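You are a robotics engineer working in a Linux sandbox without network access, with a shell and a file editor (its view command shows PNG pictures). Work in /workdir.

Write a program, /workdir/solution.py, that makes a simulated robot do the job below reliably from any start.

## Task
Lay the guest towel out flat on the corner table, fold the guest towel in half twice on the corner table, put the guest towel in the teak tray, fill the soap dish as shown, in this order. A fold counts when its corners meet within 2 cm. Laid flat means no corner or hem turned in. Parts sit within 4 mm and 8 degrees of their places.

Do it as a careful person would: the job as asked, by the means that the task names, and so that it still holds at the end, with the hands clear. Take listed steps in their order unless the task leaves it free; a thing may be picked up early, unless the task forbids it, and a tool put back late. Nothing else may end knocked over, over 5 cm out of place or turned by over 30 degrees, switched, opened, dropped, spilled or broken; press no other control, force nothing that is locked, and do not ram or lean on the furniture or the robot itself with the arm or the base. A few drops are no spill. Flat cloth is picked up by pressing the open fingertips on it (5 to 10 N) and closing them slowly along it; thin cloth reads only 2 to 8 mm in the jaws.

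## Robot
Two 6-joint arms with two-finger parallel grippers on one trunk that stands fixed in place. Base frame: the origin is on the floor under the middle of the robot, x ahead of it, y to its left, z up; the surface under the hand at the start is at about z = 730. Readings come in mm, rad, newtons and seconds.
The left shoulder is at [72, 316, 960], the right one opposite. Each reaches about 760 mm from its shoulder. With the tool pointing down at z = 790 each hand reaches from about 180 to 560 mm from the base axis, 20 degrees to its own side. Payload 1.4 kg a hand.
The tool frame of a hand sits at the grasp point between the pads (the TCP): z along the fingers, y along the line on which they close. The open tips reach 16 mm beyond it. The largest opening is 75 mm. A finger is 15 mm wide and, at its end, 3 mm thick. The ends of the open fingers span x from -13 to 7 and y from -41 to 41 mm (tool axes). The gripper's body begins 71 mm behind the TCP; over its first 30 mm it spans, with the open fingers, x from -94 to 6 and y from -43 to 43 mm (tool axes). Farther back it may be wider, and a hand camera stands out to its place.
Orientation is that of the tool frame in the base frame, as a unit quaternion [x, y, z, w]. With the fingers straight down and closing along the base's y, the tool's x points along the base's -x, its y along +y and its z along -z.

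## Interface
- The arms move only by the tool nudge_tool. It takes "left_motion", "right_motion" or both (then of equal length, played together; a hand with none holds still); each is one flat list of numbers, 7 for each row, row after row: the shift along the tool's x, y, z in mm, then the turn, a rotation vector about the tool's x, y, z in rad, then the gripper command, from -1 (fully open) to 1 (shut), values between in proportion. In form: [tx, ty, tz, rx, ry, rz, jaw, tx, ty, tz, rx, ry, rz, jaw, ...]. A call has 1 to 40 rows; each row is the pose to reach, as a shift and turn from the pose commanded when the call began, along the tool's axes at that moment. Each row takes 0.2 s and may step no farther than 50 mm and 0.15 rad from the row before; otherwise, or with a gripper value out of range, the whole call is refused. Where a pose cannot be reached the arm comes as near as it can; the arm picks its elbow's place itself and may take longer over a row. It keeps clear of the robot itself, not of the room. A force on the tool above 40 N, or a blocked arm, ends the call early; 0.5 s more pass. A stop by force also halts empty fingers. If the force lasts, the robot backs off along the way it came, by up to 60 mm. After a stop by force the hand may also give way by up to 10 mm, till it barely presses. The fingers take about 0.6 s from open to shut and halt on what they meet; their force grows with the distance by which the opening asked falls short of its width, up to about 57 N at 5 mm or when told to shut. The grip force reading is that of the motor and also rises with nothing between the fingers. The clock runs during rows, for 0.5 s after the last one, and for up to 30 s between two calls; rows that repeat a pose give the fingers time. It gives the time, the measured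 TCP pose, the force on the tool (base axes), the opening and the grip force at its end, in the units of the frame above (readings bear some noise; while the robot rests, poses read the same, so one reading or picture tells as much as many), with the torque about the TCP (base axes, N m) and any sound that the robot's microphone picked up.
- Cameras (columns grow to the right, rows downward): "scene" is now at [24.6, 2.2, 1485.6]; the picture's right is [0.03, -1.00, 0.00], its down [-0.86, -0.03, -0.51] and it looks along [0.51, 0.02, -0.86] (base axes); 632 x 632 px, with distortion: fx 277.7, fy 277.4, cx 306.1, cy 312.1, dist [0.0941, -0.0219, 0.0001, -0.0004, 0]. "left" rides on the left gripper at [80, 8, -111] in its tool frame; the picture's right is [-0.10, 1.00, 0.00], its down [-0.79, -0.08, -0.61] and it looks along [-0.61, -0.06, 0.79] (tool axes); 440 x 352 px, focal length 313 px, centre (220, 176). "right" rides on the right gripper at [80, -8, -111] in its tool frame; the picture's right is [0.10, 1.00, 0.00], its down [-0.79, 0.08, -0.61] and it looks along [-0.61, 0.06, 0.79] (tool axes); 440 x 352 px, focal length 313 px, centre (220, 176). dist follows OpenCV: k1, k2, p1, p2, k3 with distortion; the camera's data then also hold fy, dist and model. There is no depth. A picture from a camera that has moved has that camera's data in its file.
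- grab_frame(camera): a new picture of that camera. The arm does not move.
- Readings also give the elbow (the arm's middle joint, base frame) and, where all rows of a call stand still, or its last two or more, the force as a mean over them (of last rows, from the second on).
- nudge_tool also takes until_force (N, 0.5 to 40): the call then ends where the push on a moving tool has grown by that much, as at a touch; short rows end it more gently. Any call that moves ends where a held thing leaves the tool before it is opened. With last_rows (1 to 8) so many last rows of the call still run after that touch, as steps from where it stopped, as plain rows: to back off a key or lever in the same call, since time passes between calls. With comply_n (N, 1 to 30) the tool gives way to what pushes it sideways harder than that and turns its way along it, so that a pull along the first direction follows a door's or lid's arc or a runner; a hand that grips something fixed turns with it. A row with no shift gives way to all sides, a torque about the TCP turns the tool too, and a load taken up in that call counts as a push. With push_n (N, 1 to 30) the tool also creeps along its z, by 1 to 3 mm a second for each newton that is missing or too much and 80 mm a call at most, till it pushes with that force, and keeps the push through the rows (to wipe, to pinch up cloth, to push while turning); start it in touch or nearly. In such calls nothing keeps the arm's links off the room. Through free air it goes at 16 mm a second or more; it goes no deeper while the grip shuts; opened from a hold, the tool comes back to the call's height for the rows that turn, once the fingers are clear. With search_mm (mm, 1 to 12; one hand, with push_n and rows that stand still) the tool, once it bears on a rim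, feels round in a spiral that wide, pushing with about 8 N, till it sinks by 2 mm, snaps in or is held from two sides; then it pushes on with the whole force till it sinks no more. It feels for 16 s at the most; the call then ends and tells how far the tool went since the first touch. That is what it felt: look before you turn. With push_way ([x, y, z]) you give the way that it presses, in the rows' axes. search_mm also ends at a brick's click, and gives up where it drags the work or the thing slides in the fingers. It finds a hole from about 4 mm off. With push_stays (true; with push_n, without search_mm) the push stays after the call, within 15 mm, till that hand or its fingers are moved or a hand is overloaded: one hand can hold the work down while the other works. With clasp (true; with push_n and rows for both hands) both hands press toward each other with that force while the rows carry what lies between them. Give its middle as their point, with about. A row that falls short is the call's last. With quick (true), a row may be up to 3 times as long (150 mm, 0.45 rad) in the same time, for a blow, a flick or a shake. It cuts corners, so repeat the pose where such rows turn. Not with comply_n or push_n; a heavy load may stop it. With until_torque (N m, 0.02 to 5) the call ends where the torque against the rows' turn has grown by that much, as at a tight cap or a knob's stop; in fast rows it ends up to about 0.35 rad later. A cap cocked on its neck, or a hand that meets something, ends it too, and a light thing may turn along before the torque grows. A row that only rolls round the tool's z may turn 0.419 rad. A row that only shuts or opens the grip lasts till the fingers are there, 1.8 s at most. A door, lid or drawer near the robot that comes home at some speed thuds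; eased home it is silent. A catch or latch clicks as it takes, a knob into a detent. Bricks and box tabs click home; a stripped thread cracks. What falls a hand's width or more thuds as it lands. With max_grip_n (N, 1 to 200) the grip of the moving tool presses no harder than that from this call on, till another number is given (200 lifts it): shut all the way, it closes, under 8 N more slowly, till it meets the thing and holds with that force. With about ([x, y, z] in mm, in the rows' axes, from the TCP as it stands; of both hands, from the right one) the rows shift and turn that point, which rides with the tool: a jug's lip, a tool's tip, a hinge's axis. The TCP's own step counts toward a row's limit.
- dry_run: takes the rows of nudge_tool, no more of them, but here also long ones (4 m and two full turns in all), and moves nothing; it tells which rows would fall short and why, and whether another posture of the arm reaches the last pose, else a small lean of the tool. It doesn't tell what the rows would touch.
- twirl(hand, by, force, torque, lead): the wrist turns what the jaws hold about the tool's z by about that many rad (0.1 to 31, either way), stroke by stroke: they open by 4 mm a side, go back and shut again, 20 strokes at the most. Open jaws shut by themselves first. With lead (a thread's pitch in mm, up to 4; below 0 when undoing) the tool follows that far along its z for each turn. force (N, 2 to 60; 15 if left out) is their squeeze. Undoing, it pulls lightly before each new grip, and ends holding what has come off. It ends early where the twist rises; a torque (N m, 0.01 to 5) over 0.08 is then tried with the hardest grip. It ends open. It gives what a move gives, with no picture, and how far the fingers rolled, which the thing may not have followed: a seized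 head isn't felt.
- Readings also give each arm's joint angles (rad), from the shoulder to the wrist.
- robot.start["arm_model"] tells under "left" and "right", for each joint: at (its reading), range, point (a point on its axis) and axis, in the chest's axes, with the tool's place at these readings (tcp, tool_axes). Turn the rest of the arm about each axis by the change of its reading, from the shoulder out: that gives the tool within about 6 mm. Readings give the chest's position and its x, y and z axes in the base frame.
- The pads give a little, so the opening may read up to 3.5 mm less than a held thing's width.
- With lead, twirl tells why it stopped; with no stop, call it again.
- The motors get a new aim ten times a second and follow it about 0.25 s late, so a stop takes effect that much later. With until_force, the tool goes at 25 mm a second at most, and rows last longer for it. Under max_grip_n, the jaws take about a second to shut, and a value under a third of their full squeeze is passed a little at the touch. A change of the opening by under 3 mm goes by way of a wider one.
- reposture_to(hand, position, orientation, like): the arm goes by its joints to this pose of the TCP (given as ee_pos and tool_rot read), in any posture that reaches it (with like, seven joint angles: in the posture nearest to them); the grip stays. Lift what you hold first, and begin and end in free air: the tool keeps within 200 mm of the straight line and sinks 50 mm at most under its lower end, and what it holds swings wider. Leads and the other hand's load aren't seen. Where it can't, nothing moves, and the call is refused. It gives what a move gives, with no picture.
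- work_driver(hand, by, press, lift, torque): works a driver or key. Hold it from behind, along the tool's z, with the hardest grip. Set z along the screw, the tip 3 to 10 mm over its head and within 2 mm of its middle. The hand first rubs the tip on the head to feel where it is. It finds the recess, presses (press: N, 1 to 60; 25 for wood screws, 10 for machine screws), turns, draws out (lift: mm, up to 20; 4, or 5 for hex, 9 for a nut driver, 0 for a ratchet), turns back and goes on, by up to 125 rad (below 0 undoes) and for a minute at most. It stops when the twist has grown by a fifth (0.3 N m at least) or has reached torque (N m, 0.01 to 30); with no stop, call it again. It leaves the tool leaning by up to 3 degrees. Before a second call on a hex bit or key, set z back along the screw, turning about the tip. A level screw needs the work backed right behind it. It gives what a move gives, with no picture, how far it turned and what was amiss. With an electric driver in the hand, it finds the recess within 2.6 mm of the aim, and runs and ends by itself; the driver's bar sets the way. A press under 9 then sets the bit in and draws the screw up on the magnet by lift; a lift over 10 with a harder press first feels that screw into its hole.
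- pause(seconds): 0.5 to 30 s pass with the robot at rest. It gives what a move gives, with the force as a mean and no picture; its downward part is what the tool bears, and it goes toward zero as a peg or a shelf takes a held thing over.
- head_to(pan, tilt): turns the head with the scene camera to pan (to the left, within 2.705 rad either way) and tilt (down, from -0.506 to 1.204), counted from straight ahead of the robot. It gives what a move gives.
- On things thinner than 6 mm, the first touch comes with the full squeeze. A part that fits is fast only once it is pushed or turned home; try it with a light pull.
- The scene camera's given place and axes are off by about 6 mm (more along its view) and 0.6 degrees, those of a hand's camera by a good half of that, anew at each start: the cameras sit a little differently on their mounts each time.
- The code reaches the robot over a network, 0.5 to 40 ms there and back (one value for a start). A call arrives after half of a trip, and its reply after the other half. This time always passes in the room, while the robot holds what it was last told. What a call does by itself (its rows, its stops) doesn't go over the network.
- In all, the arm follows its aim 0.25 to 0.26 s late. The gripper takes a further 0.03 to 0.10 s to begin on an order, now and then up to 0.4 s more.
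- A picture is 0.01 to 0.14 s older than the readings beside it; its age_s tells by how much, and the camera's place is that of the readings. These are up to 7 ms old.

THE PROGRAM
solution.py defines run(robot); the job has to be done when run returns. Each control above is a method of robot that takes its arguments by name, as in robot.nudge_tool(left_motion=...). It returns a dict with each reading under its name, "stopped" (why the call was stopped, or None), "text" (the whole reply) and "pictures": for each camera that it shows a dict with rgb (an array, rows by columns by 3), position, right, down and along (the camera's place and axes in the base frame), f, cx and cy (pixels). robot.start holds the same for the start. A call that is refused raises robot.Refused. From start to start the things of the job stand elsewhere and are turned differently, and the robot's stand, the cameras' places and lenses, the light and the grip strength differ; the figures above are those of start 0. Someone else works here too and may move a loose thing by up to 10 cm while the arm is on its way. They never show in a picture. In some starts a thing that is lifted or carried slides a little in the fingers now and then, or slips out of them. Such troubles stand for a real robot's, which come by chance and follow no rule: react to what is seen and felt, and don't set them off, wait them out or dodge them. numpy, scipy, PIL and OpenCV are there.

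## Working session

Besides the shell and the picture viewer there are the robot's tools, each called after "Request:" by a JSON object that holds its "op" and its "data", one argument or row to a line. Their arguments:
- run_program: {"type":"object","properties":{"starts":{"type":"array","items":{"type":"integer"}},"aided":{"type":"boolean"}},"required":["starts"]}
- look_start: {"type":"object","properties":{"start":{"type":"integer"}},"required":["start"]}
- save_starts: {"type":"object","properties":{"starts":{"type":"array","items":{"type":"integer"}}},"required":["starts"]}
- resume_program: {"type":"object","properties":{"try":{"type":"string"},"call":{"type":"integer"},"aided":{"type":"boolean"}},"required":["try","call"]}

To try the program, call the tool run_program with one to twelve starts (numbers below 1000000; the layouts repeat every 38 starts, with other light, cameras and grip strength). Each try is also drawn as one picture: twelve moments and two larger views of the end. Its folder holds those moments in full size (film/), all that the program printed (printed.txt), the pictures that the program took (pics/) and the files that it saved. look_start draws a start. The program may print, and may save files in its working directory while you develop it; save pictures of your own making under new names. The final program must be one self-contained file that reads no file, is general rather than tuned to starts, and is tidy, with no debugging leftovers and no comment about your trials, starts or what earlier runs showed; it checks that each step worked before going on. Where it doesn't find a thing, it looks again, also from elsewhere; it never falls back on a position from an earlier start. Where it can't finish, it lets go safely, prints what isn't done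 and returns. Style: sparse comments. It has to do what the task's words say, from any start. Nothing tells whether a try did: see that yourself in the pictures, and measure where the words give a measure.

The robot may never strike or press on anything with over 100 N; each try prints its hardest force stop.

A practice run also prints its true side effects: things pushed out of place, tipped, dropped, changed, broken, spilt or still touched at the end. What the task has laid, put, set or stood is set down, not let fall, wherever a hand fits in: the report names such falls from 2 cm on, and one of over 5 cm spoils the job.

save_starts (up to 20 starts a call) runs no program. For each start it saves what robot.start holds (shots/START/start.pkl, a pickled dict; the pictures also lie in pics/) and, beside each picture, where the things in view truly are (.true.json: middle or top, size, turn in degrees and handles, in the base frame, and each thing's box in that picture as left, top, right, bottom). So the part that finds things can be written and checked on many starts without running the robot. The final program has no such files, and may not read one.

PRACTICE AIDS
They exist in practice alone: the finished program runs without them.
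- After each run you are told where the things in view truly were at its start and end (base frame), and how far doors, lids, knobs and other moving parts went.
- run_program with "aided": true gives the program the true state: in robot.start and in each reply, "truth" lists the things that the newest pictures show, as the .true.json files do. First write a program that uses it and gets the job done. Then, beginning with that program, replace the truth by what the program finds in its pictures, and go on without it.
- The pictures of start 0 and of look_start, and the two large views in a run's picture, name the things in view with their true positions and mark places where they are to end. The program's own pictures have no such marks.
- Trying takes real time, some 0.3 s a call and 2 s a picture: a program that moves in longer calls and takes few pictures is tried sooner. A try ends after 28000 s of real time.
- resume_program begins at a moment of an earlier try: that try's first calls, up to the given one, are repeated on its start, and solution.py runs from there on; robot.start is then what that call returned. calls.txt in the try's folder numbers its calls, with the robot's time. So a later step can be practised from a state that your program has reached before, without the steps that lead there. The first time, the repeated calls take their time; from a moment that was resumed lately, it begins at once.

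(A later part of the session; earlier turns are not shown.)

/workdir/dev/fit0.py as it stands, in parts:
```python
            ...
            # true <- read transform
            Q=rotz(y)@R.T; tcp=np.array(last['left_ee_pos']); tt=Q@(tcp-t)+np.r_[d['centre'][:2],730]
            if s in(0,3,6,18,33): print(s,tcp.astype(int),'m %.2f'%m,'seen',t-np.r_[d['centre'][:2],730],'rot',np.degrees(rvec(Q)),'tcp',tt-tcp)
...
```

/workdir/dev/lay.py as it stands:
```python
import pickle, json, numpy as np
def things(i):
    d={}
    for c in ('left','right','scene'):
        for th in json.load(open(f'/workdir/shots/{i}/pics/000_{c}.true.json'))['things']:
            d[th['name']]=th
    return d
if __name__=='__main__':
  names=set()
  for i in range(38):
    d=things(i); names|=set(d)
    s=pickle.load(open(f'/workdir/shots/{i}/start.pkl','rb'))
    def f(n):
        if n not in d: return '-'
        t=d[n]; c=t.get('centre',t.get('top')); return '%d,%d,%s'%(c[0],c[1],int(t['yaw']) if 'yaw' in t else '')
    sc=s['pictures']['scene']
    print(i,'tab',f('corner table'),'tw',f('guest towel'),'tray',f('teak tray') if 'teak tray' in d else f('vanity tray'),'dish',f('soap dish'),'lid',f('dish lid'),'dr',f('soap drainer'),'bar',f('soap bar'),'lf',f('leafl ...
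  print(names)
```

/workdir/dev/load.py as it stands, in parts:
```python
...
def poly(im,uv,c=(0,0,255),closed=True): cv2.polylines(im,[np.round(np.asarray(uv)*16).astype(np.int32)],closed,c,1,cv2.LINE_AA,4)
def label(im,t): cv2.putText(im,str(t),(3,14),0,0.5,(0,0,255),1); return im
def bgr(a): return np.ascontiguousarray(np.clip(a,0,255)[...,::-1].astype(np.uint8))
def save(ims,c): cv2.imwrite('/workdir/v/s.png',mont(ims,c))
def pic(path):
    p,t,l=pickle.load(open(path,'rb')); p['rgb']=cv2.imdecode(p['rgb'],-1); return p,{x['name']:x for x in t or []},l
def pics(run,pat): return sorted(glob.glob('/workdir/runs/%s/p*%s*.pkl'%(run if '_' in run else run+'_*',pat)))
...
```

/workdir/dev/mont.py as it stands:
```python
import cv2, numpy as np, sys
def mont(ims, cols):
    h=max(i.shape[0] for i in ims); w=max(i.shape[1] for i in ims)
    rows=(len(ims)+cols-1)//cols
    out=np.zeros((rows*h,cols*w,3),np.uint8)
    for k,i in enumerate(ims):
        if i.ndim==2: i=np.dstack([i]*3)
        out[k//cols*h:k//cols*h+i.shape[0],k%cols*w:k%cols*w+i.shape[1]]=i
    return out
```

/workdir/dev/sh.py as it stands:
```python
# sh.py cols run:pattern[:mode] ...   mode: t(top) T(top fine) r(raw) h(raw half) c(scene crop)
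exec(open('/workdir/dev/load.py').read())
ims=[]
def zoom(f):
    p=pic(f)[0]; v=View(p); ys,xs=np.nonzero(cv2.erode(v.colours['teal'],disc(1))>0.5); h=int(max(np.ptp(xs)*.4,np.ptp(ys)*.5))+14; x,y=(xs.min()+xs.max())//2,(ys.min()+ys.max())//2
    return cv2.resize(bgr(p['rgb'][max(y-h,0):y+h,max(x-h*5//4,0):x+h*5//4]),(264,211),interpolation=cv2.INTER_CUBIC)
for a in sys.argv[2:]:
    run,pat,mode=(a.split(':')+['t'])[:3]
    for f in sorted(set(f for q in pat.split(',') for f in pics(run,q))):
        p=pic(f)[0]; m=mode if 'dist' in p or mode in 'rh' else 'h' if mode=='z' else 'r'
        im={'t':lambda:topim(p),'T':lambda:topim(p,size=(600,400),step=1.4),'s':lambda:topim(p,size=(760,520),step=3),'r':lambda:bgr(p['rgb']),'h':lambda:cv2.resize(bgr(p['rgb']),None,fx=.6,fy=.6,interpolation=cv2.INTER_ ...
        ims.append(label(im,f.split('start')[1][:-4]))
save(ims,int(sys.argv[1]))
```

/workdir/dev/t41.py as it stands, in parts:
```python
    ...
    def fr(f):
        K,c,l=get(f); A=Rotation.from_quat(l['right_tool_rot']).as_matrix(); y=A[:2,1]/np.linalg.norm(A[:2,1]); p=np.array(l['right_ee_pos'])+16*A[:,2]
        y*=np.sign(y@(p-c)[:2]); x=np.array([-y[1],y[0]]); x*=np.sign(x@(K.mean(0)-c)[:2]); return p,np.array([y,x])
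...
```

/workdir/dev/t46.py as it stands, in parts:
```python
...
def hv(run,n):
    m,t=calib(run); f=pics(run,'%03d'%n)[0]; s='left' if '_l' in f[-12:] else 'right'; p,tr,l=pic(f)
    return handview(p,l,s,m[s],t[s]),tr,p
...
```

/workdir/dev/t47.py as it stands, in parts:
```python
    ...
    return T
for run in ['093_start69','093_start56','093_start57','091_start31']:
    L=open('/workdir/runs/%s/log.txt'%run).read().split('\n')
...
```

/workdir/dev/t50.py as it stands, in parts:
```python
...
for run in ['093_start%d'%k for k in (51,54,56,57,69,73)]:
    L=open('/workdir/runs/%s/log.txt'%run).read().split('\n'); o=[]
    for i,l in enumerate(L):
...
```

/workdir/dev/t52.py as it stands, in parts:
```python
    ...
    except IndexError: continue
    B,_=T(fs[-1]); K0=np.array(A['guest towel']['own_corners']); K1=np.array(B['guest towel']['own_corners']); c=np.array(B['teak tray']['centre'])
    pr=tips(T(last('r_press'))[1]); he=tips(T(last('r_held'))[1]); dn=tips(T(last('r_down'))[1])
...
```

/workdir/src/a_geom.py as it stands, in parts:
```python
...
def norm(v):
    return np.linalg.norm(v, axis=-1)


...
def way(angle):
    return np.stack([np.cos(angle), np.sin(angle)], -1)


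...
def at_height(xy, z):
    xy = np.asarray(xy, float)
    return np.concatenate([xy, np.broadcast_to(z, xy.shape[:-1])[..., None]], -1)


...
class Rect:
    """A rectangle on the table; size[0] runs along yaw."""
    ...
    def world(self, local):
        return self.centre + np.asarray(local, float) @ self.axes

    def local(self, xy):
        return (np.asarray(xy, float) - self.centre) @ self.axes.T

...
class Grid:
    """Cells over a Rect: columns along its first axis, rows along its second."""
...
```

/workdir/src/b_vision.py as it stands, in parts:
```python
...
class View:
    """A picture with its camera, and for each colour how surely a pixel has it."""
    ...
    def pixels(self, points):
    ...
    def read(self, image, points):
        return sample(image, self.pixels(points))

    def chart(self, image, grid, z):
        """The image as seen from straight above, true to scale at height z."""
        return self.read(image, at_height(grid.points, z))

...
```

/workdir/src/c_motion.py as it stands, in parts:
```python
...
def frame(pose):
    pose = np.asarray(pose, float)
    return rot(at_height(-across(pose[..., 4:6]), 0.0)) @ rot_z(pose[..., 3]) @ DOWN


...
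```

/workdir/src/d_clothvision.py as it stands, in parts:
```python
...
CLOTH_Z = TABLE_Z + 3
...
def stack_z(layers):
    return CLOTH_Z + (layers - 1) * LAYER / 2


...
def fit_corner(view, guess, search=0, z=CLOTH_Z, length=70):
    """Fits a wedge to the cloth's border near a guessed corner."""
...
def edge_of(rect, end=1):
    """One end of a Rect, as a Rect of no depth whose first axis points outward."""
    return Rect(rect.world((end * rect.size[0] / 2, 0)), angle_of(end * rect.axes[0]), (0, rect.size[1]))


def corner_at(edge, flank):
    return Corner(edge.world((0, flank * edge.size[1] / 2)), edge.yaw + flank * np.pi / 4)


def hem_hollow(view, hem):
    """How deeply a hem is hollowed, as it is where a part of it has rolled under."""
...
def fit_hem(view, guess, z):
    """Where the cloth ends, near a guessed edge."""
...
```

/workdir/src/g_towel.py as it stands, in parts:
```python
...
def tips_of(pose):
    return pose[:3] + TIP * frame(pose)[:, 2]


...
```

```bash
cd /workdir; cat dev/t46.py; cat dev/load.py; cat src/b_vision.py; diff <(sed -n '/^class Folder/,/^# ------.* the job/p' runs/093_start51/solution.py) <(sed -n '/^class Folder/,/^# ------.* the job/p' runs/094_start41/solution.py)
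```

```text
exec(open('load.py').read())
def calib(run):
    s=pickle.load(open(sorted(glob.glob('/workdir/runs/%s/keep_*.pkl'%run))[0],'rb'))[1]['w'][3]
    return s['bench'][3]['mounts'],s['bench'][3]['arms'][3]['tilt']
def hv(run,n):
    m,t=calib(run); f=pics(run,'%03d'%n)[0]; s='left' if '_l' in f[-12:] else 'right'; p,tr,l=pic(f)
    return handview(p,l,s,m[s],t[s]),tr,p
if __name__=='__main__':
  ims=[]
  print(np.degrees(calib('093_start69')[1]['right']))
  for run,n,name,ds in [('093_start69',k,'tray',[(42,10,.12,.02),(54,20,.12,.06)]) for k in (12,89,93,102,106,110)]+[('093_start54',k,'lid',[(42,20,.25,.02),(42,20,.4,.25)]) for k in (90,92)]+[('093_start54',88,'dish',[(42,20,.25,.02),(42,20,.25,.06)])]:
    v,tr,p=hv(run,n); T=pic(pics(run,'%03d'%(n-1))[0])[1]; T.update(tr); t=T.get(NAMES[name]) or T['vanity tray']
    g=make_pose(t.get('centre') or t['top'],730,np.radians(t['yaw'])+(np.pi/2 if name=='tray' else 0))
    for d in ds:
        t0=time.time(); f,fit=fit_part(v,name,g,d); print(n,name,d,'%.2f'%fit,f[:3]-g[:3],np.degrees(f[3:]-g[3:]),t.get('tilt'),'%.1fs'%(time.time()-t0))
        ims.append(cv2.resize(label(drawpart(bgr(p['rgb']),v,name,f),n),None,fx=.6,fy=.6,interpolation=cv2.INTER_AREA))
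  save(ims,6)
import glob, pickle, time, sys
for _f in sorted(glob.glob('/workdir/src/[a-z]_*.py')): exec(compile(open(_f).read(),_f,'exec'))
from mont import mont
from lay import things as true_things
np.set_printoptions(precision=1,suppress=True,linewidth=170)
NAMES={'tray':'teak tray','dish':'soap dish','lid':'dish lid','drainer':'soap drainer','bar':'soap bar'}
def poly(im,uv,c=(0,0,255),closed=True): cv2.polylines(im,[np.round(np.asarray(uv)*16).astype(np.int32)],closed,c,1,cv2.LINE_AA,4)
def label(im,t): cv2.putText(im,str(t),(3,14),0,0.5,(0,0,255),1); return im
def bgr(a): return np.ascontiguousarray(np.clip(a,0,255)[...,::-1].astype(np.uint8))
def save(ims,c): cv2.imwrite('/workdir/v/s.png',mont(ims,c))
def pic(path):
    p,t,l=pickle.load(open(path,'rb')); p['rgb']=cv2.imdecode(p['rgb'],-1); return p,{x['name']:x for x in t or []},l
def pics(run,pat): return sorted(glob.glob('/workdir/runs/%s/p*%s*.pkl'%(run if '_' in run else run+'_*',pat)))
def topim(p,c=None,size=(760,520),step=2,z=733):
    v=View(p)
    if c is None:
        g=Grid(Rect((480,-100),0,(700,1400)),5); m=v.chart(v.colours['teal'],g,z)>.5; c=g.points[m].mean(0) if m.any() else (450,0)
    g=Grid(Rect(c,-np.pi/2,size),step); return bgr(v.chart(np.float32(p['rgb']),g,z))[::-1].copy()
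def handview(p,l,s='left',mount=np.zeros(3),tilt=(0,0)):
    r=pose_of(s,l[s+'_ee_pos'],Rotation.from_quat(l[s+'_tool_rot']).as_matrix()); o=way(bearing(s,r))
    return HandView(p,r+np.r_[0,0,0,0,o*tilt[0]+across(o)*tilt[1]],r,l[s+'_finger_gap'],np.array(mount))
def f1(a): return '['+' '.join('%.1f'%x for x in a)+']'
def drawpart(im,v,name,place):
    P,_,W=edge_points(name,place,v.eye,12)
    for u in v.pixels(P[W>0.1]): cv2.circle(im,tuple(np.round(u*16).astype(int)),5,(0,0,255),-1,cv2.LINE_AA,4)
    return im
def retilt(v,t):
    h=v.hand+np.r_[0,0,0,0,t]; R=frame(h)@frame(v.hand).T; v.eye=h[:3]+R@(v.eye-h[:3]); v.axes=R@v.axes; v.hand=h
# ---------------------------------------------------------------- pictures

def sample(image, uv):
    """Interpolates the image at pixel places; zero outside it."""
    flat = np.asarray(uv, np.float32).reshape(-1, 2)
    count = len(flat)
    flat = np.pad(flat, ((0, -count % 512), (0, 0))).reshape(-1, 512, 2)
    values = cv2.remap(image, np.clip(flat, -9, 9999), None, cv2.INTER_LINEAR)
    return values.reshape((-1,) + image.shape[2:])[:count].reshape(np.shape(uv)[:-1] + image.shape[2:])


def ramp(values, zero, one):
    return np.clip((values - zero) / (one - zero), 0, 1).astype(np.float32)


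def disc(radius):
    return cv2.getStructuringElement(cv2.MORPH_ELLIPSE, (2 * int(round(radius)) + 1,) * 2)


class View:
    """A picture with its camera, and for each colour how surely a pixel has it."""

    def __init__(self, picture):
        self.rgb = cv2.GaussianBlur(np.asarray(picture["rgb"], np.float32), (0, 0), 0.6)
        self.eye = np.array(picture["position"], float)
        self.axes = np.array([picture["right"], picture["down"], picture["along"]], float).T
        self.focal = np.array([picture["f"], picture.get("fy", picture["f"])], float)
        self.centre = np.array([picture["cx"], picture["cy"]], float)
        self.lens = np.array(picture.get("dist", np.zeros(5)), float)
        self.colours = self._classify()
        self.clear = np.ones(self.rgb.shape[:2], np.float32)

    def _classify(self):
        red, green, blue = np.moveaxis(np.log(self.rgb + 4), -1, 0)
        warm, cool = red - green, blue - green
        ahead = at_height(product(np.arange(220, 660, 5), np.arange(-500, 600, 5)), TABLE_Z)
        tints = self.read(np.dstack([warm, cool, green]), ahead)
        table = np.array([0.09, -0.39, 5.1])
        tints = tints[(np.abs(tints - table) < [0.14, 0.2, 0.9]).all(1)]
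        if len(tints) > 30:
            table = np.median(tints[tints[:, 2] >= np.median(tints[:, 2])], 0)
        warm, cool, light = warm - table[0], cool - table[1], green - table[2]
        lit = ramp(light, -2.7, -2.3)
        self.light = light
        self.tints = {
            "blue": 0.6 * ramp(cool - warm, 0.05, 0.35) + 0.4 * ramp(cool - warm, 0.35, 1.0),
            "wood": ramp(warm, 0.05, 0.4),
            "pink": ramp(warm + cool, 0.03, 0.25) * ramp(warm, -0.04, 0.02),
        }
        return {
            "teal": ramp(warm, -0.2, -0.42) * ramp(cool + warm, 0.1, -0.1) * lit,
            "blue": ramp(cool + warm, 0.0, 0.15) * ramp(cool - warm, 0.45, 0.62) * lit,
            "wood": ramp(warm, 0.12, 0.26) * ramp(cool, -0.08, -0.22),
            "brass": ramp(warm - cool, -0.1, 0.4),
            "pink": ramp(warm + cool, 0.1, 0.22) * ramp(warm, 0.04, 0.1) * ramp(light, -1.1, -0.8),
            "beige": ramp(np.abs(warm), 0.16, 0.08) * ramp(np.abs(warm + cool), 0.22, 0.1) * ramp(light, -0.8, -0.3),
        }

    def pixels(self, points):
        seen = (np.asarray(points, float) - self.eye) @ self.axes
        x, y = np.moveaxis(seen[..., :2] / np.maximum(seen[..., 2:], 1), -1, 0)
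        k1, k2, p1, p2, k3 = self.lens
        r2 = np.minimum(x * x + y * y, 3.5)
        gain = 1 + r2 * (k1 + r2 * (k2 + r2 * k3))
        bent = [x * gain + 2 * p1 * x * y + p2 * (r2 + 2 * x * x), y * gain + p1 * (r2 + 2 * y * y) + 2 * p2 * x * y]
        return np.stack(bent, -1) * self.focal + self.centre

    def read(self, image, points):
        return sample(image, self.pixels(points))

    def chart(self, image, grid, z):
        """The image as seen from straight above, true to scale at height z."""
        return self.read(image, at_height(grid.points, z))

    def cover(self, points):
        """Marks the pixels that the hull of these points covers."""
        seen = (points - self.eye) @ self.axes
        flat = np.float32(seen[:, :2] / np.maximum(seen[:, 2:], 1))
        hull = points[cv2.convexHull(flat, returnPoints=False)[:, 0]]
        border = self.pixels(np.linspace(hull, np.roll(hull, -1, 0), 12, axis=1).reshape(-1, 3))
        mask = np.zeros(self.rgb.shape[:2], np.float32)
        return cv2.fillPoly(mask, [np.round(16 * np.clip(border, -2000, 2000)).astype(np.int32)], 1, shift=4)


def box_points(rect, height):
    return np.vstack([at_height(rect.corners(), TABLE_Z), at_height(rect.corners(), TABLE_Z + height)])


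def plate_cover(view):
    plate = product([-60, PLATE_FRONT + 10], [-PLATE_SIDE - 10, PLATE_SIDE + 10])
    return view.cover(at_height(plate, PLATE_Z))


def find_table(view):
    """The table top, by the drop in brightness across its four edges."""
    shown = 1 - plate_cover(view)
    layers = np.dstack([view.light, view.colours["beige"], shown])

    def drop(inner, outer):
        fall = np.clip(inner[..., 0] - outer[..., 0], -0.1, 0.4)
        return fall * (0.3 + inner[..., 1]) * (inner[..., 2] * outer[..., 2] > 0.99)

    step, found = 6.0, []
    depth, length = (np.array(TABLE_SIZE) / step).astype(int)
    for yaw in np.radians(np.arange(-60, 61, 1.5)):
        grid = Grid(Rect(500 * way(yaw), yaw, (1200, 2400)), step)
        chart, total = view.chart(layers, grid, TABLE_Z), 0
        for axis, half, extent in ((1, depth // 2, (1, length)), (0, length // 2, (depth, 1))):
            for sign in (1, -1):
                edge = drop(np.roll(chart, 2 * sign, axis), np.roll(chart, -sign, axis))
                total = total + np.roll(cv2.blur(edge, extent), -sign * half, axis)
        total += 0.5 * cv2.blur(chart[..., 1], (depth, length))
        fits = grid.rect.grown(-np.array(TABLE_SIZE) / 2).distance(grid.points) < -20
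        found.append(grid.peak(total * fits) + (yaw,))
    _, centre, yaw = max(found, key=lambda item: item[0])

    def score(guess):
        rect = Rect(guess, guess[2], TABLE_SIZE)
        rings = [[rect.grown(sign * margin).outline(60) for margin in (4, 8, 14)] for sign in (-1, 1)]
        return drop(*view.read(layers, at_height(rings, TABLE_Z))).mean()

    best, value = climb(score, [*centre, yaw], [8, 8, 0.02])
    return Rect(best, best[2], TABLE_SIZE) if value > 0.05 else None


def card_points(foot, yaw, spots):
    """Places on the leaflet's face, given as (to the left, up) from the middle of its foot."""
    left, up = np.moveaxis(np.asarray(spots, float), -1, 0)
    xy = np.multiply.outer(left, across(way(yaw))) + np.multiply.outer(up * CARD_SLOPE, way(yaw))
    return at_height(np.asarray(foot)[..., None, :2] + xy, TABLE_Z + up)


def find_card(view, table):
    """The leaflet's foot line, by the pattern of its pictures."""
    patch = product([-24, 0, 24], [-14, 0, 14])
    blue = np.vstack([patch + spot for spot in ((115, 195), (125, 82), (-5, 75), (-165, 72), (-110, 72))])
    wood = patch * 0.6 + (-22, 208)
    blank = np.vstack([product([58, -66, -205], [50, 75, 100]), product(np.linspace(-190, 190, 12), [12, 135])])
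    inks = cv2.GaussianBlur(np.dstack([view.colours["blue"], view.colours["wood"]]), (0, 0), 1.5)

    def score(foot, yaw):
        ink = [view.read(inks, card_points(foot, yaw, spots)) for spots in (blue, wood, blank)]
        return ink[0][..., 0].mean(-1) + 0.3 * ink[1][..., 1].mean(-1) - ink[2].sum(-1).mean(-1)

    feet = table.world(product(np.arange(-20, 220, 8), np.arange(-360, 480, 8)))
    trials = [(score(feet, yaw), yaw) for yaw in table.yaw + np.arange(-0.3, 0.31, 0.1)]
    values, yaw = max(trials, key=lambda trial: trial[0].max())
    best, value = climb(lambda guess: score(guess, guess[2]), [*feet[values.argmax()], yaw], [4, 4, 0.04])
    return Rect(best, best[2], (0, CARD_WIDTH)) if value > 0.25 else None


def find_box(view, evidence, table, name):
    """Where the thing's outline in the picture holds the most evidence."""
    size, grid = SIZES[name], Grid(table.grown(30), 5.0)
    chart, found, knob = view.chart(evidence, grid, TABLE_Z + size[2] / 2), [], 0
    if name == "lid":
        brass = view.chart(view.colours["brass"], grid, TABLE_Z + KNOB_HEIGHT)
        blue = view.chart(np.maximum(evidence, 0), grid, TABLE_Z + size[2])
        knob = cv2.blur(brass, (3, 3)) * ramp(cv2.blur(blue, (11, 11)), 0.4, 0.65)
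    stamp = Grid(Rect((0, 0), table.yaw, [10 * np.ceil(norm(size[:2]) / 10)] * 2), grid.step)
    for yaw in np.radians(np.arange(0, 180, 10)):
        kernel = ramp(Rect((0, 0), yaw, size).distance(stamp.points), 5, 0)
        found.append(grid.peak(cv2.filter2D(chart, -1, kernel / kernel.sum()) + knob) + (yaw,))
    share, centre, yaw = max(found, key=lambda item: item[0])

    grid = Grid(Rect(centre, 0, [1.8 * size[0]] * 2), size[0] / 130)
    chart = view.chart(evidence, grid, TABLE_Z)

    def score(guess):
        rays = box_points(Rect(guess, guess[2], size), size[2]) - view.eye
        shadow = (view.eye + rays * (TABLE_Z - view.eye[2]) / rays[:, 2:])[:, :2]
        hull = cv2.convexHull(np.round(16 * grid.cells(shadow)).astype(np.int32))
        return (cv2.fillConvexPoly(np.zeros_like(chart), hull, 1, shift=4) * chart).sum()

    best, _ = climb(score, [*centre, yaw], [4, 4, 0.08])
    return Rect(best, best[2], size), share


def find_things(view, table, card, stacked=()):
    """The tray and the soap set; the parts named in stacked lie in the dish already."""
    face = product([-CARD_WIDTH / 2, CARD_WIDTH / 2], [25, CARD_HEIGHT])
    free = view.cover(box_points(table, 30)) * (1 - view.cover(card_points(card.centre, card.yaw, face)))
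    free *= 1 - plate_cover(view)
    things = {}
    for name in COLOURS:
        if name not in stacked:
            shade = view.colours[COLOURS[name]]
            for part in ("drainer", "bar") * (name == "dish"):
                shade = np.maximum(shade, view.colours[COLOURS[part]] * (1 if part in stacked else 0.4))
            rect, share = find_box(view, shade * free - view.colours["beige"], table, name)
            if share > 0.2:
                things[name] = rect
                free *= 1 - view.cover(box_points(rect.grown(3), SIZES[name][2]))
    return things


53a54,71
>     def trail(self, edge, poses):
>         """Lifts the held edge and trails the other one out under it; gives that hem."""
>         back = PLEAT + min(self.run_up(edge.centre), 40)
>         lift = [(-35, 85), (-25, 195), (back, 285)]
>         down = [(back - 110, 254), (back - 170, 203), (back - 228, 140), (back - 238, 95)]
>         for _ in range(4):
>             self.follow([poses(edge.moved(ahead), height) for ahead, height in lift], speed=25, rest=3)
>             self.follow([poses(edge.moved(ahead), height) for ahead, height in down], rest=1)
>             self.view = self.bench.look()
>             hem = fit_hem(self.view, edge, CLOTH_Z)
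>             note('hollow', hem_hollow(self.view, hem), edge.local(hem.centre))  #D
>             if hem_hollow(self.view, hem) < 4.2:
>                 return hem
>             print('tucked')  #D
>             lift = [(back - 280, 190), (back - 290, 305), (back, 305), (back, 285)]
>         self.stage = 0
>         raise Trouble("the hem stays turned under")
> 
60,64c78,79
<         self.follow([poses(edge.moved(ahead), height) for ahead, height in ((-35, 85), (-25, 195), (30, 265))], speed=25, rest=3)
<         self.follow([poses(edge.moved(ahead), height) for ahead, height in ((-60, 210), (-145, 140), (-158, 95))], rest=1)
<         view = self.bench.look()
<         hem = fit_hem(view, edge, CLOTH_Z)
<         lower = {side: sure_corner(view, corner_at(hem, -SIGNS[side]), 9).tip for side in SIDES}
---
>         hem = self.trail(edge, poses)
>         lower = {side: sure_corner(self.view, corner_at(hem, -SIGNS[side]), 9).tip for side in SIDES}
70c85
<         short = {side: np.array([8.5 - 3.5 * self.sense * SIGNS[side], 9 * self.sense]) for side in SIDES}
---
>         short = {side: np.array([7 - 3.5 * self.sense * SIGNS[side], 10 * self.sense]) for side in SIDES}
90c105
<         opening, step = 34 + 6 * layers, 5 * layers - 4
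---
>         opening, step = 46 + 3 * layers, 5 * layers - 4
100c115
<         self.gather(["right"])
---
>         self.gather(["right"], 1.75 * layers)
138c153
<         arms.move({"right": np.append(shifted(arms.aim["right"], z=13), 48)}, speed=12, rest=2)
---
>         arms.move({"right": np.append(shifted(arms.aim["right"], z=13), 50)}, speed=12, rest=2)
```

```bash
cd /workdir; python3 dev/sh.py 4 094_start38:054,055 094_start41:048,049 094_start58:052,053 094_start70:042,043 093_start51:press 093_start54:press; ls runs/093_start51/*.pkl | sed 's/.*\///' | tr '\n' ' '
```

```text
keep_flat88.pkl keep_q137.pkl keep_strip110.pkl keep_tray161.pkl p001_s.pkl p002_s.pkl p003_l.pkl p004_l.pkl p005_l.pkl p006_r.pkl p007_r.pkl p008_r.pkl p009_s.pkl p010_s.pkl p011_s.pkl p012_r.pkl p013_r_rim.pkl p014_s.pkl p015_s.pkl p016_r.pkl p017_s_hang.pkl p018_s.pkl p019_l.pkl p020_s_diag.pkl p021_s.pkl p022_s.pkl p023_l.pkl p024_s_laid.pkl p025_s.pkl p026_s.pkl p027_l.pkl p028_r.pkl p029_s.pkl p030_s_down.pkl p031_s_fold1.pkl p032_s.pkl p033_r.pkl p034_r_press.pkl p035_r_held.pkl p036_s.pkl p037_r.pkl p038_r_down.pkl p039_s_fold2.pkl p040_s.pkl p041_s.pkl p042_r.pkl p043_r.pkl p044_r_press.pkl p045_r_held.pkl p046_r_down.pkl p047_r_open.pkl p048_s_tray.pkl p049_s.pkl p050_s.pkl p051_r.pkl p052_r_rim.pkl p053_s.pkl p054_s.pkl p055_l.pkl p056_l.pkl p057_l.pkl p058_l.pkl p059_s.pkl p060_l.pkl p061_l.pkl p062_l.pkl p063_l.pkl p064_l.pkl p065_l.pkl p066_l.pkl p067_l.pkl p068_l.pkl p069_l.pkl p070_l.pkl p071_s.pkl p072_l.pkl p073_l.pkl p074_l.pkl p075_l.pkl p076_l.pkl p077_l.pkl p078_l.pkl p079_s.pkl p080_l.pkl p081_l.pkl p082_l.pkl p083_l.pkl p084_l.pkl p085_l.pkl p086_l.pkl p087_l.pkl p088_l.pkl 
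```

View /workdir/v/s.png

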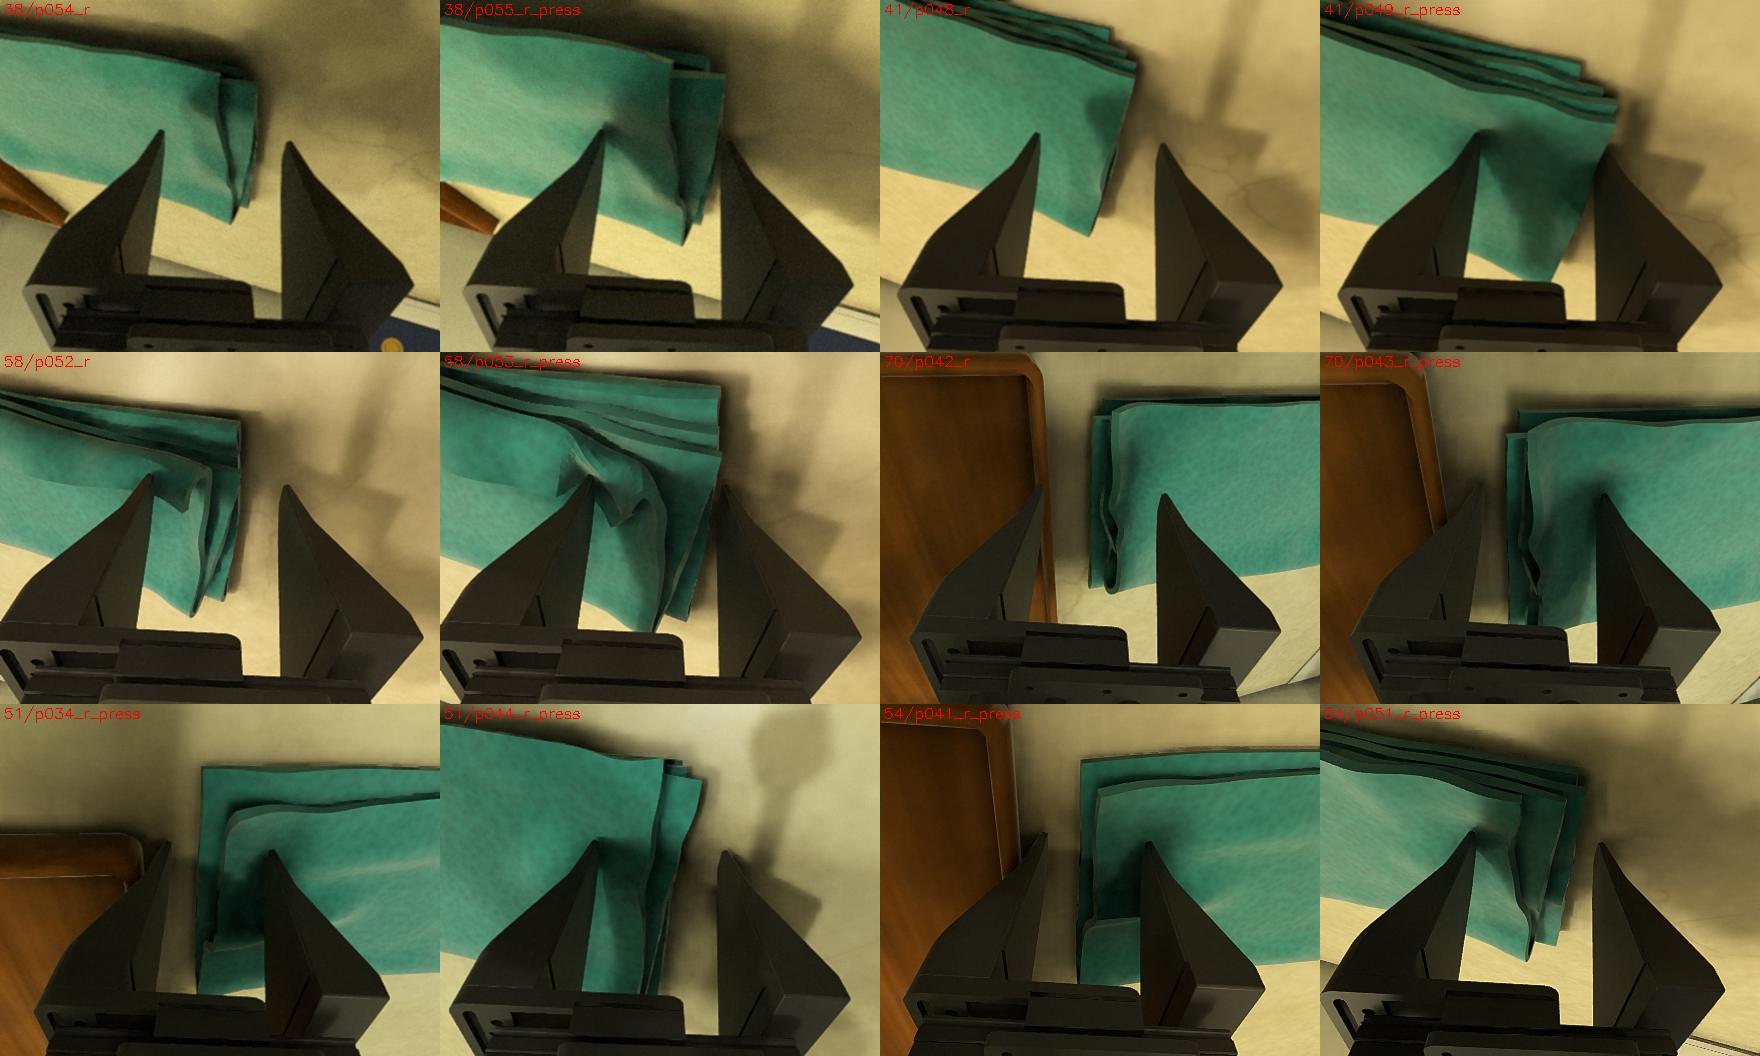

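```bash
cd /workdir/dev; cat > t53.py <<'E'
src=open('t46.py').read(); exec(src[:src.index("if __name__")])
import re
ims=[]
for run in ['094_start38','094_start41','094_start58','094_start70','093_start51','093_start54','093_start57','093_start73','091_start5','091_start13']:
    fs=sorted(glob.glob('/workdir/runs/%s/p*.pkl'%run)); k=[i for i,f in enumerate(fs) if f.endswith('_s_tray.pkl')][0]
    n=[int(f.split('/')[-1][1:4]) for f in fs[:k] if f.endswith('r_press.pkl')][-1]
    log=open('/workdir/runs/%s/log.txt'%run).read(); log=log[:log.index('p%03d_r_press'%n)]
    m=re.findall(r'# outline \[(.*?)\] (\S+) \[(.*?)\]',log)[-1]; box=Rect(np.fromstring(m[0],sep=' '),np.radians(float(m[1])),np.fromstring(m[2],sep=' '))
    s=int(re.findall(r'# drag (\S+)',log)[-1]); end=edge_of(Rect(box.centre,box.yaw+np.pi/2,box.size[::-1]),s)
    p,tr,_=pic(pics(run,'%03d'%(n-3))[0]); c=fit_corner(View(p),corner_at(end,s),21,stack_z(4),50); K=np.array(tr['guest towel']['own_corners'])
    out=[]
    for j in (n-1,n):
        v,_,p=hv(run,j); w=fit_corner(v,c,33,stack_z(4)); im=bgr(p['rgb'])
        poly(im,v.pixels(at_height([w.tip+70*way(w.out+np.pi-w.spread/2),w.tip,w.tip+70*way(w.out+np.pi+w.spread/2)],stack_z(4))),closed=False)
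        for sg in (1,-1):
            u=v.pixels(tips_of(v.hand)+sg*29*frame(v.hand)[:,1]); cv2.circle(im,tuple(u.astype(int)),3,(255,0,0),-1)
        ims.append(cv2.resize(label(im,run[-2:]),None,fx=.75,fy=.75,interpolation=cv2.INTER_AREA)); out+=[w.tip-c.tip,'%.2f'%w.fit,np.degrees([w.out-c.out,w.spread]),tips_of(v.hand)-[*w.tip,730]]
    print(run,s,c.tip-[K[:,0].min(),s*(s*K[:,1]).max()],*out)
save(ims,6)
E
python3 t53.py; sed -n 1,60p ../src/d_partvision.py
```

```text
094_start38 1 [ 2.5 -0.2] [ 18.2 -11. ] 0.44 [11.5 92.9] [14.5 -4.7 47.3] [ 13.5 -14.8] 0.41 [14.3 94. ] [ 49.7 -15.3  18.5]
094_start41 1 [9.7 8.3] [ -5. -12.] 0.55 [ 0.7 91.1] [36.7 -5.1 49.8] [ -9.2 -16. ] 0.57 [ 5.  96.9] [ 43.9 -24.4  10. ]
094_start58 1 [-13.9  -7.7] [ 15.5 -18. ] 0.49 [ 0.7 94.6] [17.7  2.3 48.8] [  9. -18.] 0.57 [ 2.1 91.7] [ 48.9 -16.8  18.2]
094_start70 -1 [  6.3 -19.6] [-4.2 20.2] 0.47 [-5.  92.3] [36.3 -3.2 48.4] [-4.  19.5] 0.47 [-5.7 91.1] [40.8 19.9  8.9]
093_start51 1 [ 0.5 11.2] [-3.   3.5] 0.55 [-5.4 92.3] [ 34.3 -21.   48.3] [-3.5  1.5] 0.56 [ 0.4 83.7] [ 40.4 -17.3   7.9]
093_start54 1 [1.4 3.1] [-5.5 10. ] 0.44 [ 0.7 91.1] [ 36.1 -26.1  50. ] [-10.8   4.2] 0.45 [ 5.7 92.3] [ 45.  -12.4  12.1]
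093_start57 1 [8.4 1.7] [-13.2   8.2] 0.46 [ 0. 90.] [ 46.7 -23.4  51.4] [-14.8  10.2] 0.55 [ 0.  88.9] [ 42.7 -16.6   5.3]
093_start73 -1 [  7.4 -20.3] [-9.8 19.5] 0.39 [-1.4 99.7] [42.8 -1.8 49.4] [-10.5  22.5] 0.47 [-11.1  92.3] [42.8 15.1  9. ]
091_start5 1 [1.2 3.1] [  3. -12.] 0.55 [ 0.4 90. ] [30.2 -1.4 47.5] [  1.  -11.8] 0.57 [ 0.  91.1] [ 43.2 -13.1  10.9]
091_start13 1 [-3.8  5.4] [-5.2 -1.2] 0.58 [ 0.  95.7] [ 40.5 -12.6  49.6] [-5.2 -0.5] 0.59 [ 0.  99.2] [ 42.  -16.3   6.6]
# ---------------------------------------------------------------- seeing with the hand cameras

FINGER_OUTLINE = np.array([(-25, 0.7, -25), (-5.5, 0.7, 16), (5.2, 0.7, 16), (5.2, 3.2, 16), (3.7, 8, -12), (3.5, 21, -40)])
BAR_ROUNDING = 5.0
MATTNESS = {"blue": 0.2, "wood": 0.5, "pink": 1.0}


def colour_of(name):
    return COLOURS[name.split()[-1]]


def place_of(rect):
    return make_pose(rect.centre, TABLE_Z, rect.yaw)


def on_fingers(points, hand, gap):
    """Places in the room of points given on one finger, for both fingers."""
    return hand[:3] + (np.add(points, [0, gap / 2, 0]) * [[[1, 1, 1]], [[1, -1, 1]]]) @ frame(hand).T


class HandView(View):
    """A hand camera's picture, put right by what is known of the hand's tilt and the camera's mount."""

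    def __init__(self, picture, hand, as_read, gap, mount):
        turn = frame(hand) @ frame(as_read).T
        axes = {key: turn @ picture[key] for key in ("right", "down", "along")}
        eye = hand[:3] + turn @ (picture["position"] - hand[:3]) + mount @ list(axes.values())
        super().__init__({**picture, **axes, "position": eye})
        self.hand, self.gap = hand, gap
        tip, root = FINGER_OUTLINE[:5], [*FINGER_OUTLINE[[0, 4]], (4, 33, -62), (-70, 0, -62), (4, 0, -75)]
        palm = on_fingers(product([-94, 6], [-90, 90], [-68, -90]), hand, 0)[0]
        for hull in (*on_fingers(tip, hand, gap), *on_fingers(root, hand, gap), palm):
            self.hide(hull)

    def hide(self, hull):
        self.clear *= 1 - cv2.dilate(self.cover(hull), disc(4))


def find_mount(views):
    """The shift of a hand camera, along its own axes, that puts the fingers where it sees them."""
    outline = np.linspace(FINGER_OUTLINE[:-1], FINGER_OUTLINE[1:], 9, axis=1)[:, 1:-1].reshape(-1, 3)
    inward = np.repeat([(0, 1, 0), (0, 1, 0), (-0.8, 0, -0.6), (0, -1, 0), (0, -1, 0)], 7, 0)

    def score(shifts, depth):
        total = 0
        for view in views:
            shift = (np.asarray(shifts) @ view.axes.T)[..., None, None, :]
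            inner, outer = (view.read(view.rgb, on_fingers(outline + sign * depth * inward, view.hand, view.gap) - shift)
                            for sign in (1, -1))
            total = total + np.tanh((outer.max(-1) - inner.max(-1)) / 150).mean((-1, -2))
        return total

    trials = product(*[np.arange(-8, 9, 1.0)] * 2, np.arange(-12, 13, 4.0))
    return climb(lambda shift: score(shift, 0.5), trials[score(trials, 1.2).argmax()], [0.5, 0.5, 2])[0]


def edge_points(name, places, eye, count):
    """Points along a part's edges, their inward ways and their weights; a place is the pose of its foot."""
    places, radius, mattness = np.asarray(places), BAR_ROUNDING * name.endswith("bar"), MATTNESS[colour_of(name)]
    half = np.array(SIZES[name]) / 2 - radius
```

View /workdir/v/s.png

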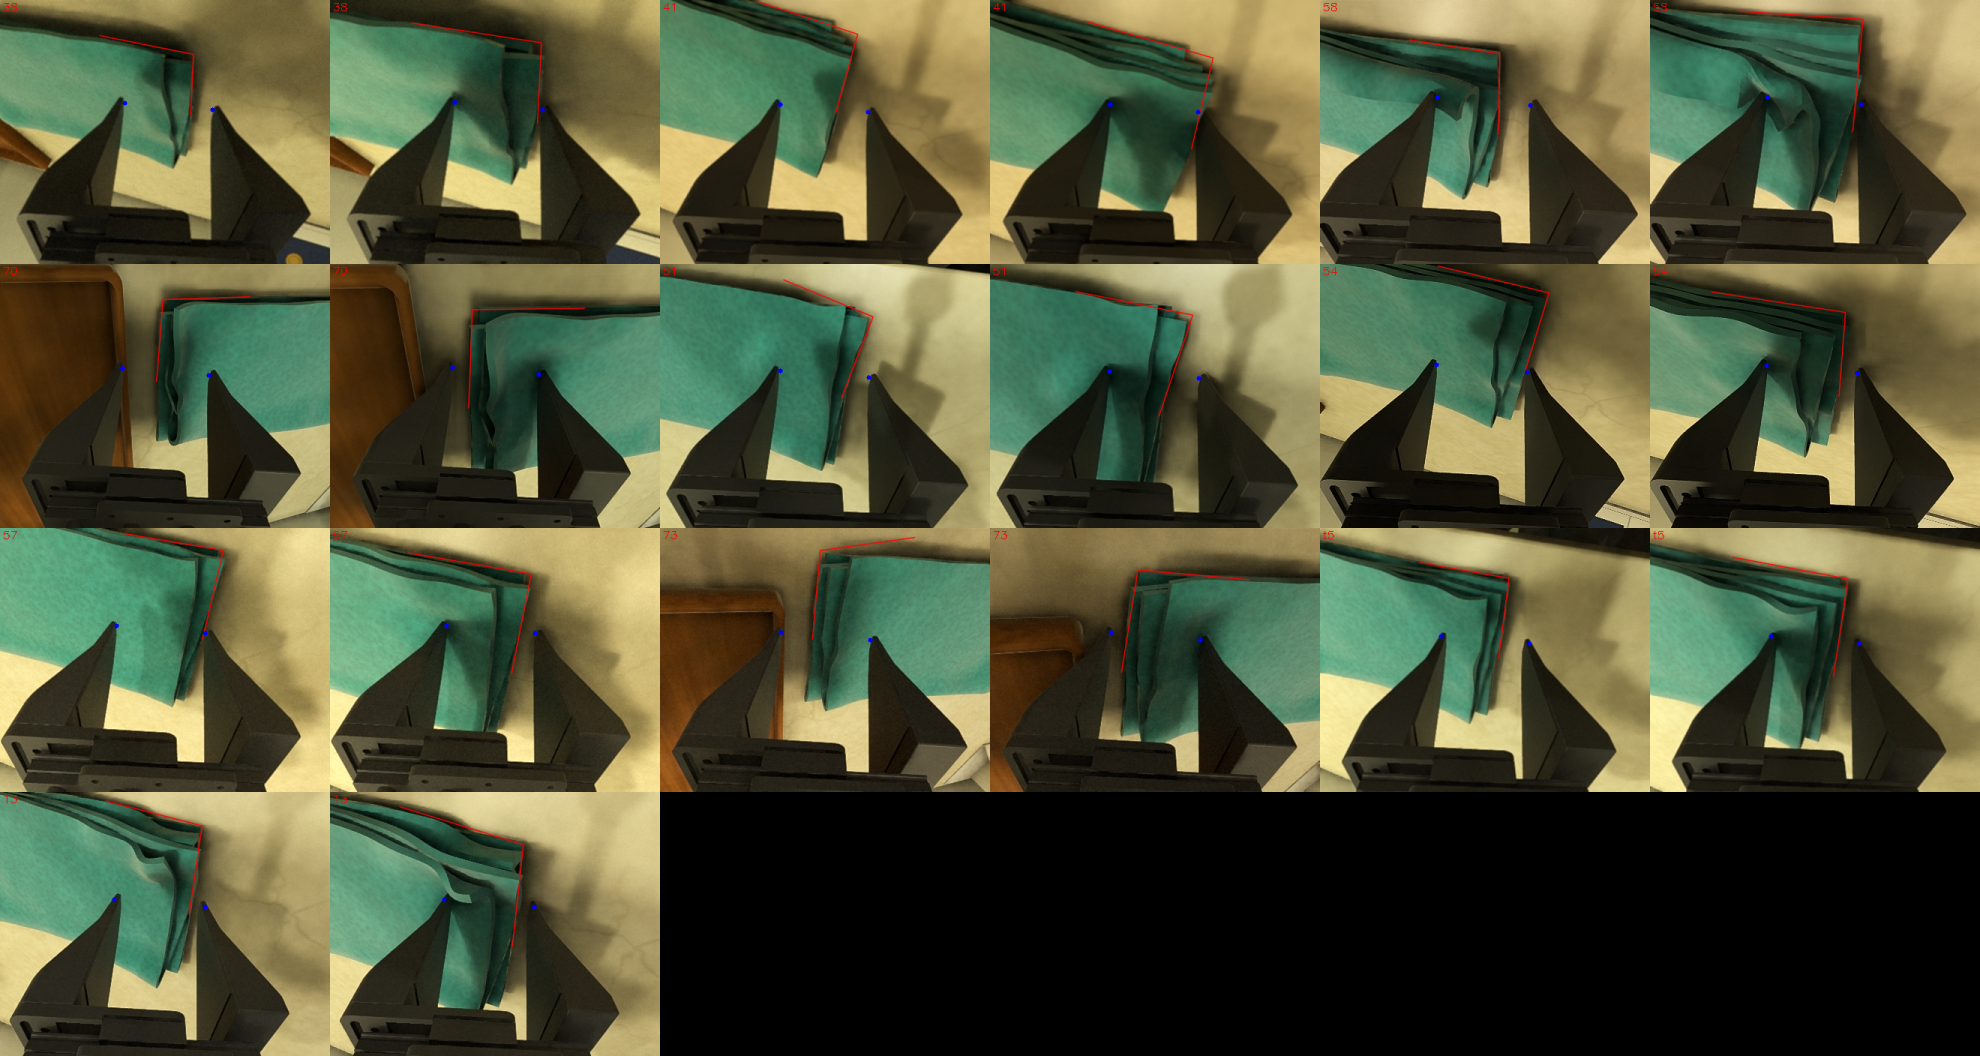

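```bash
cd /workdir/dev; cat > t54.py <<'E'
exec(open('load.py').read())
import re
ims=[]
for d in sorted(glob.glob('/workdir/runs/0[789]*')):
    try: L=open(d+'/log.txt').read().split('\n')
    except: continue
    for i,l in enumerate(L):
        if l.startswith('# hollow') or (l.startswith('# hem ') and not L[i-1].startswith('# hollow')):
            m=re.search(r'pic (p\d+_s)\b',L[i-1])
            o=[x for x in L[:i] if x.startswith('# outline')]
            if not m or not o: continue
            mm=re.findall(r'# outline \[(.*?)\] (\S+) \[(.*?)\]',o[-1])[0]; box=Rect(np.fromstring(mm[0],sep=' '),np.radians(float(mm[1])),(300,500))
            p,tr,last=pic(d+'/'+m[1]+'.pkl'); v=View(p); edge=edge_of(box,-1); hem=fit_hem(v,edge,CLOTH_Z)
            g=Grid(Rect(hem.world((-35,0)),hem.yaw+np.pi/2,(540,110)),1.25); im=bgr(v.chart(np.float32(p['rgb']),g,CLOTH_Z))[::-1].copy()
            span=norm(np.array(last['left_ee_pos'])-last['right_ee_pos'])
            ims.append(label(im,'%s h%.1f x%d span%d'%(d[14:].replace('_start','/'),hem_hollow(v,hem),edge.local(hem.centre)[0],span)))
save(ims,4); print(len(ims))
E
python3 t54.py
```

```text
23
```

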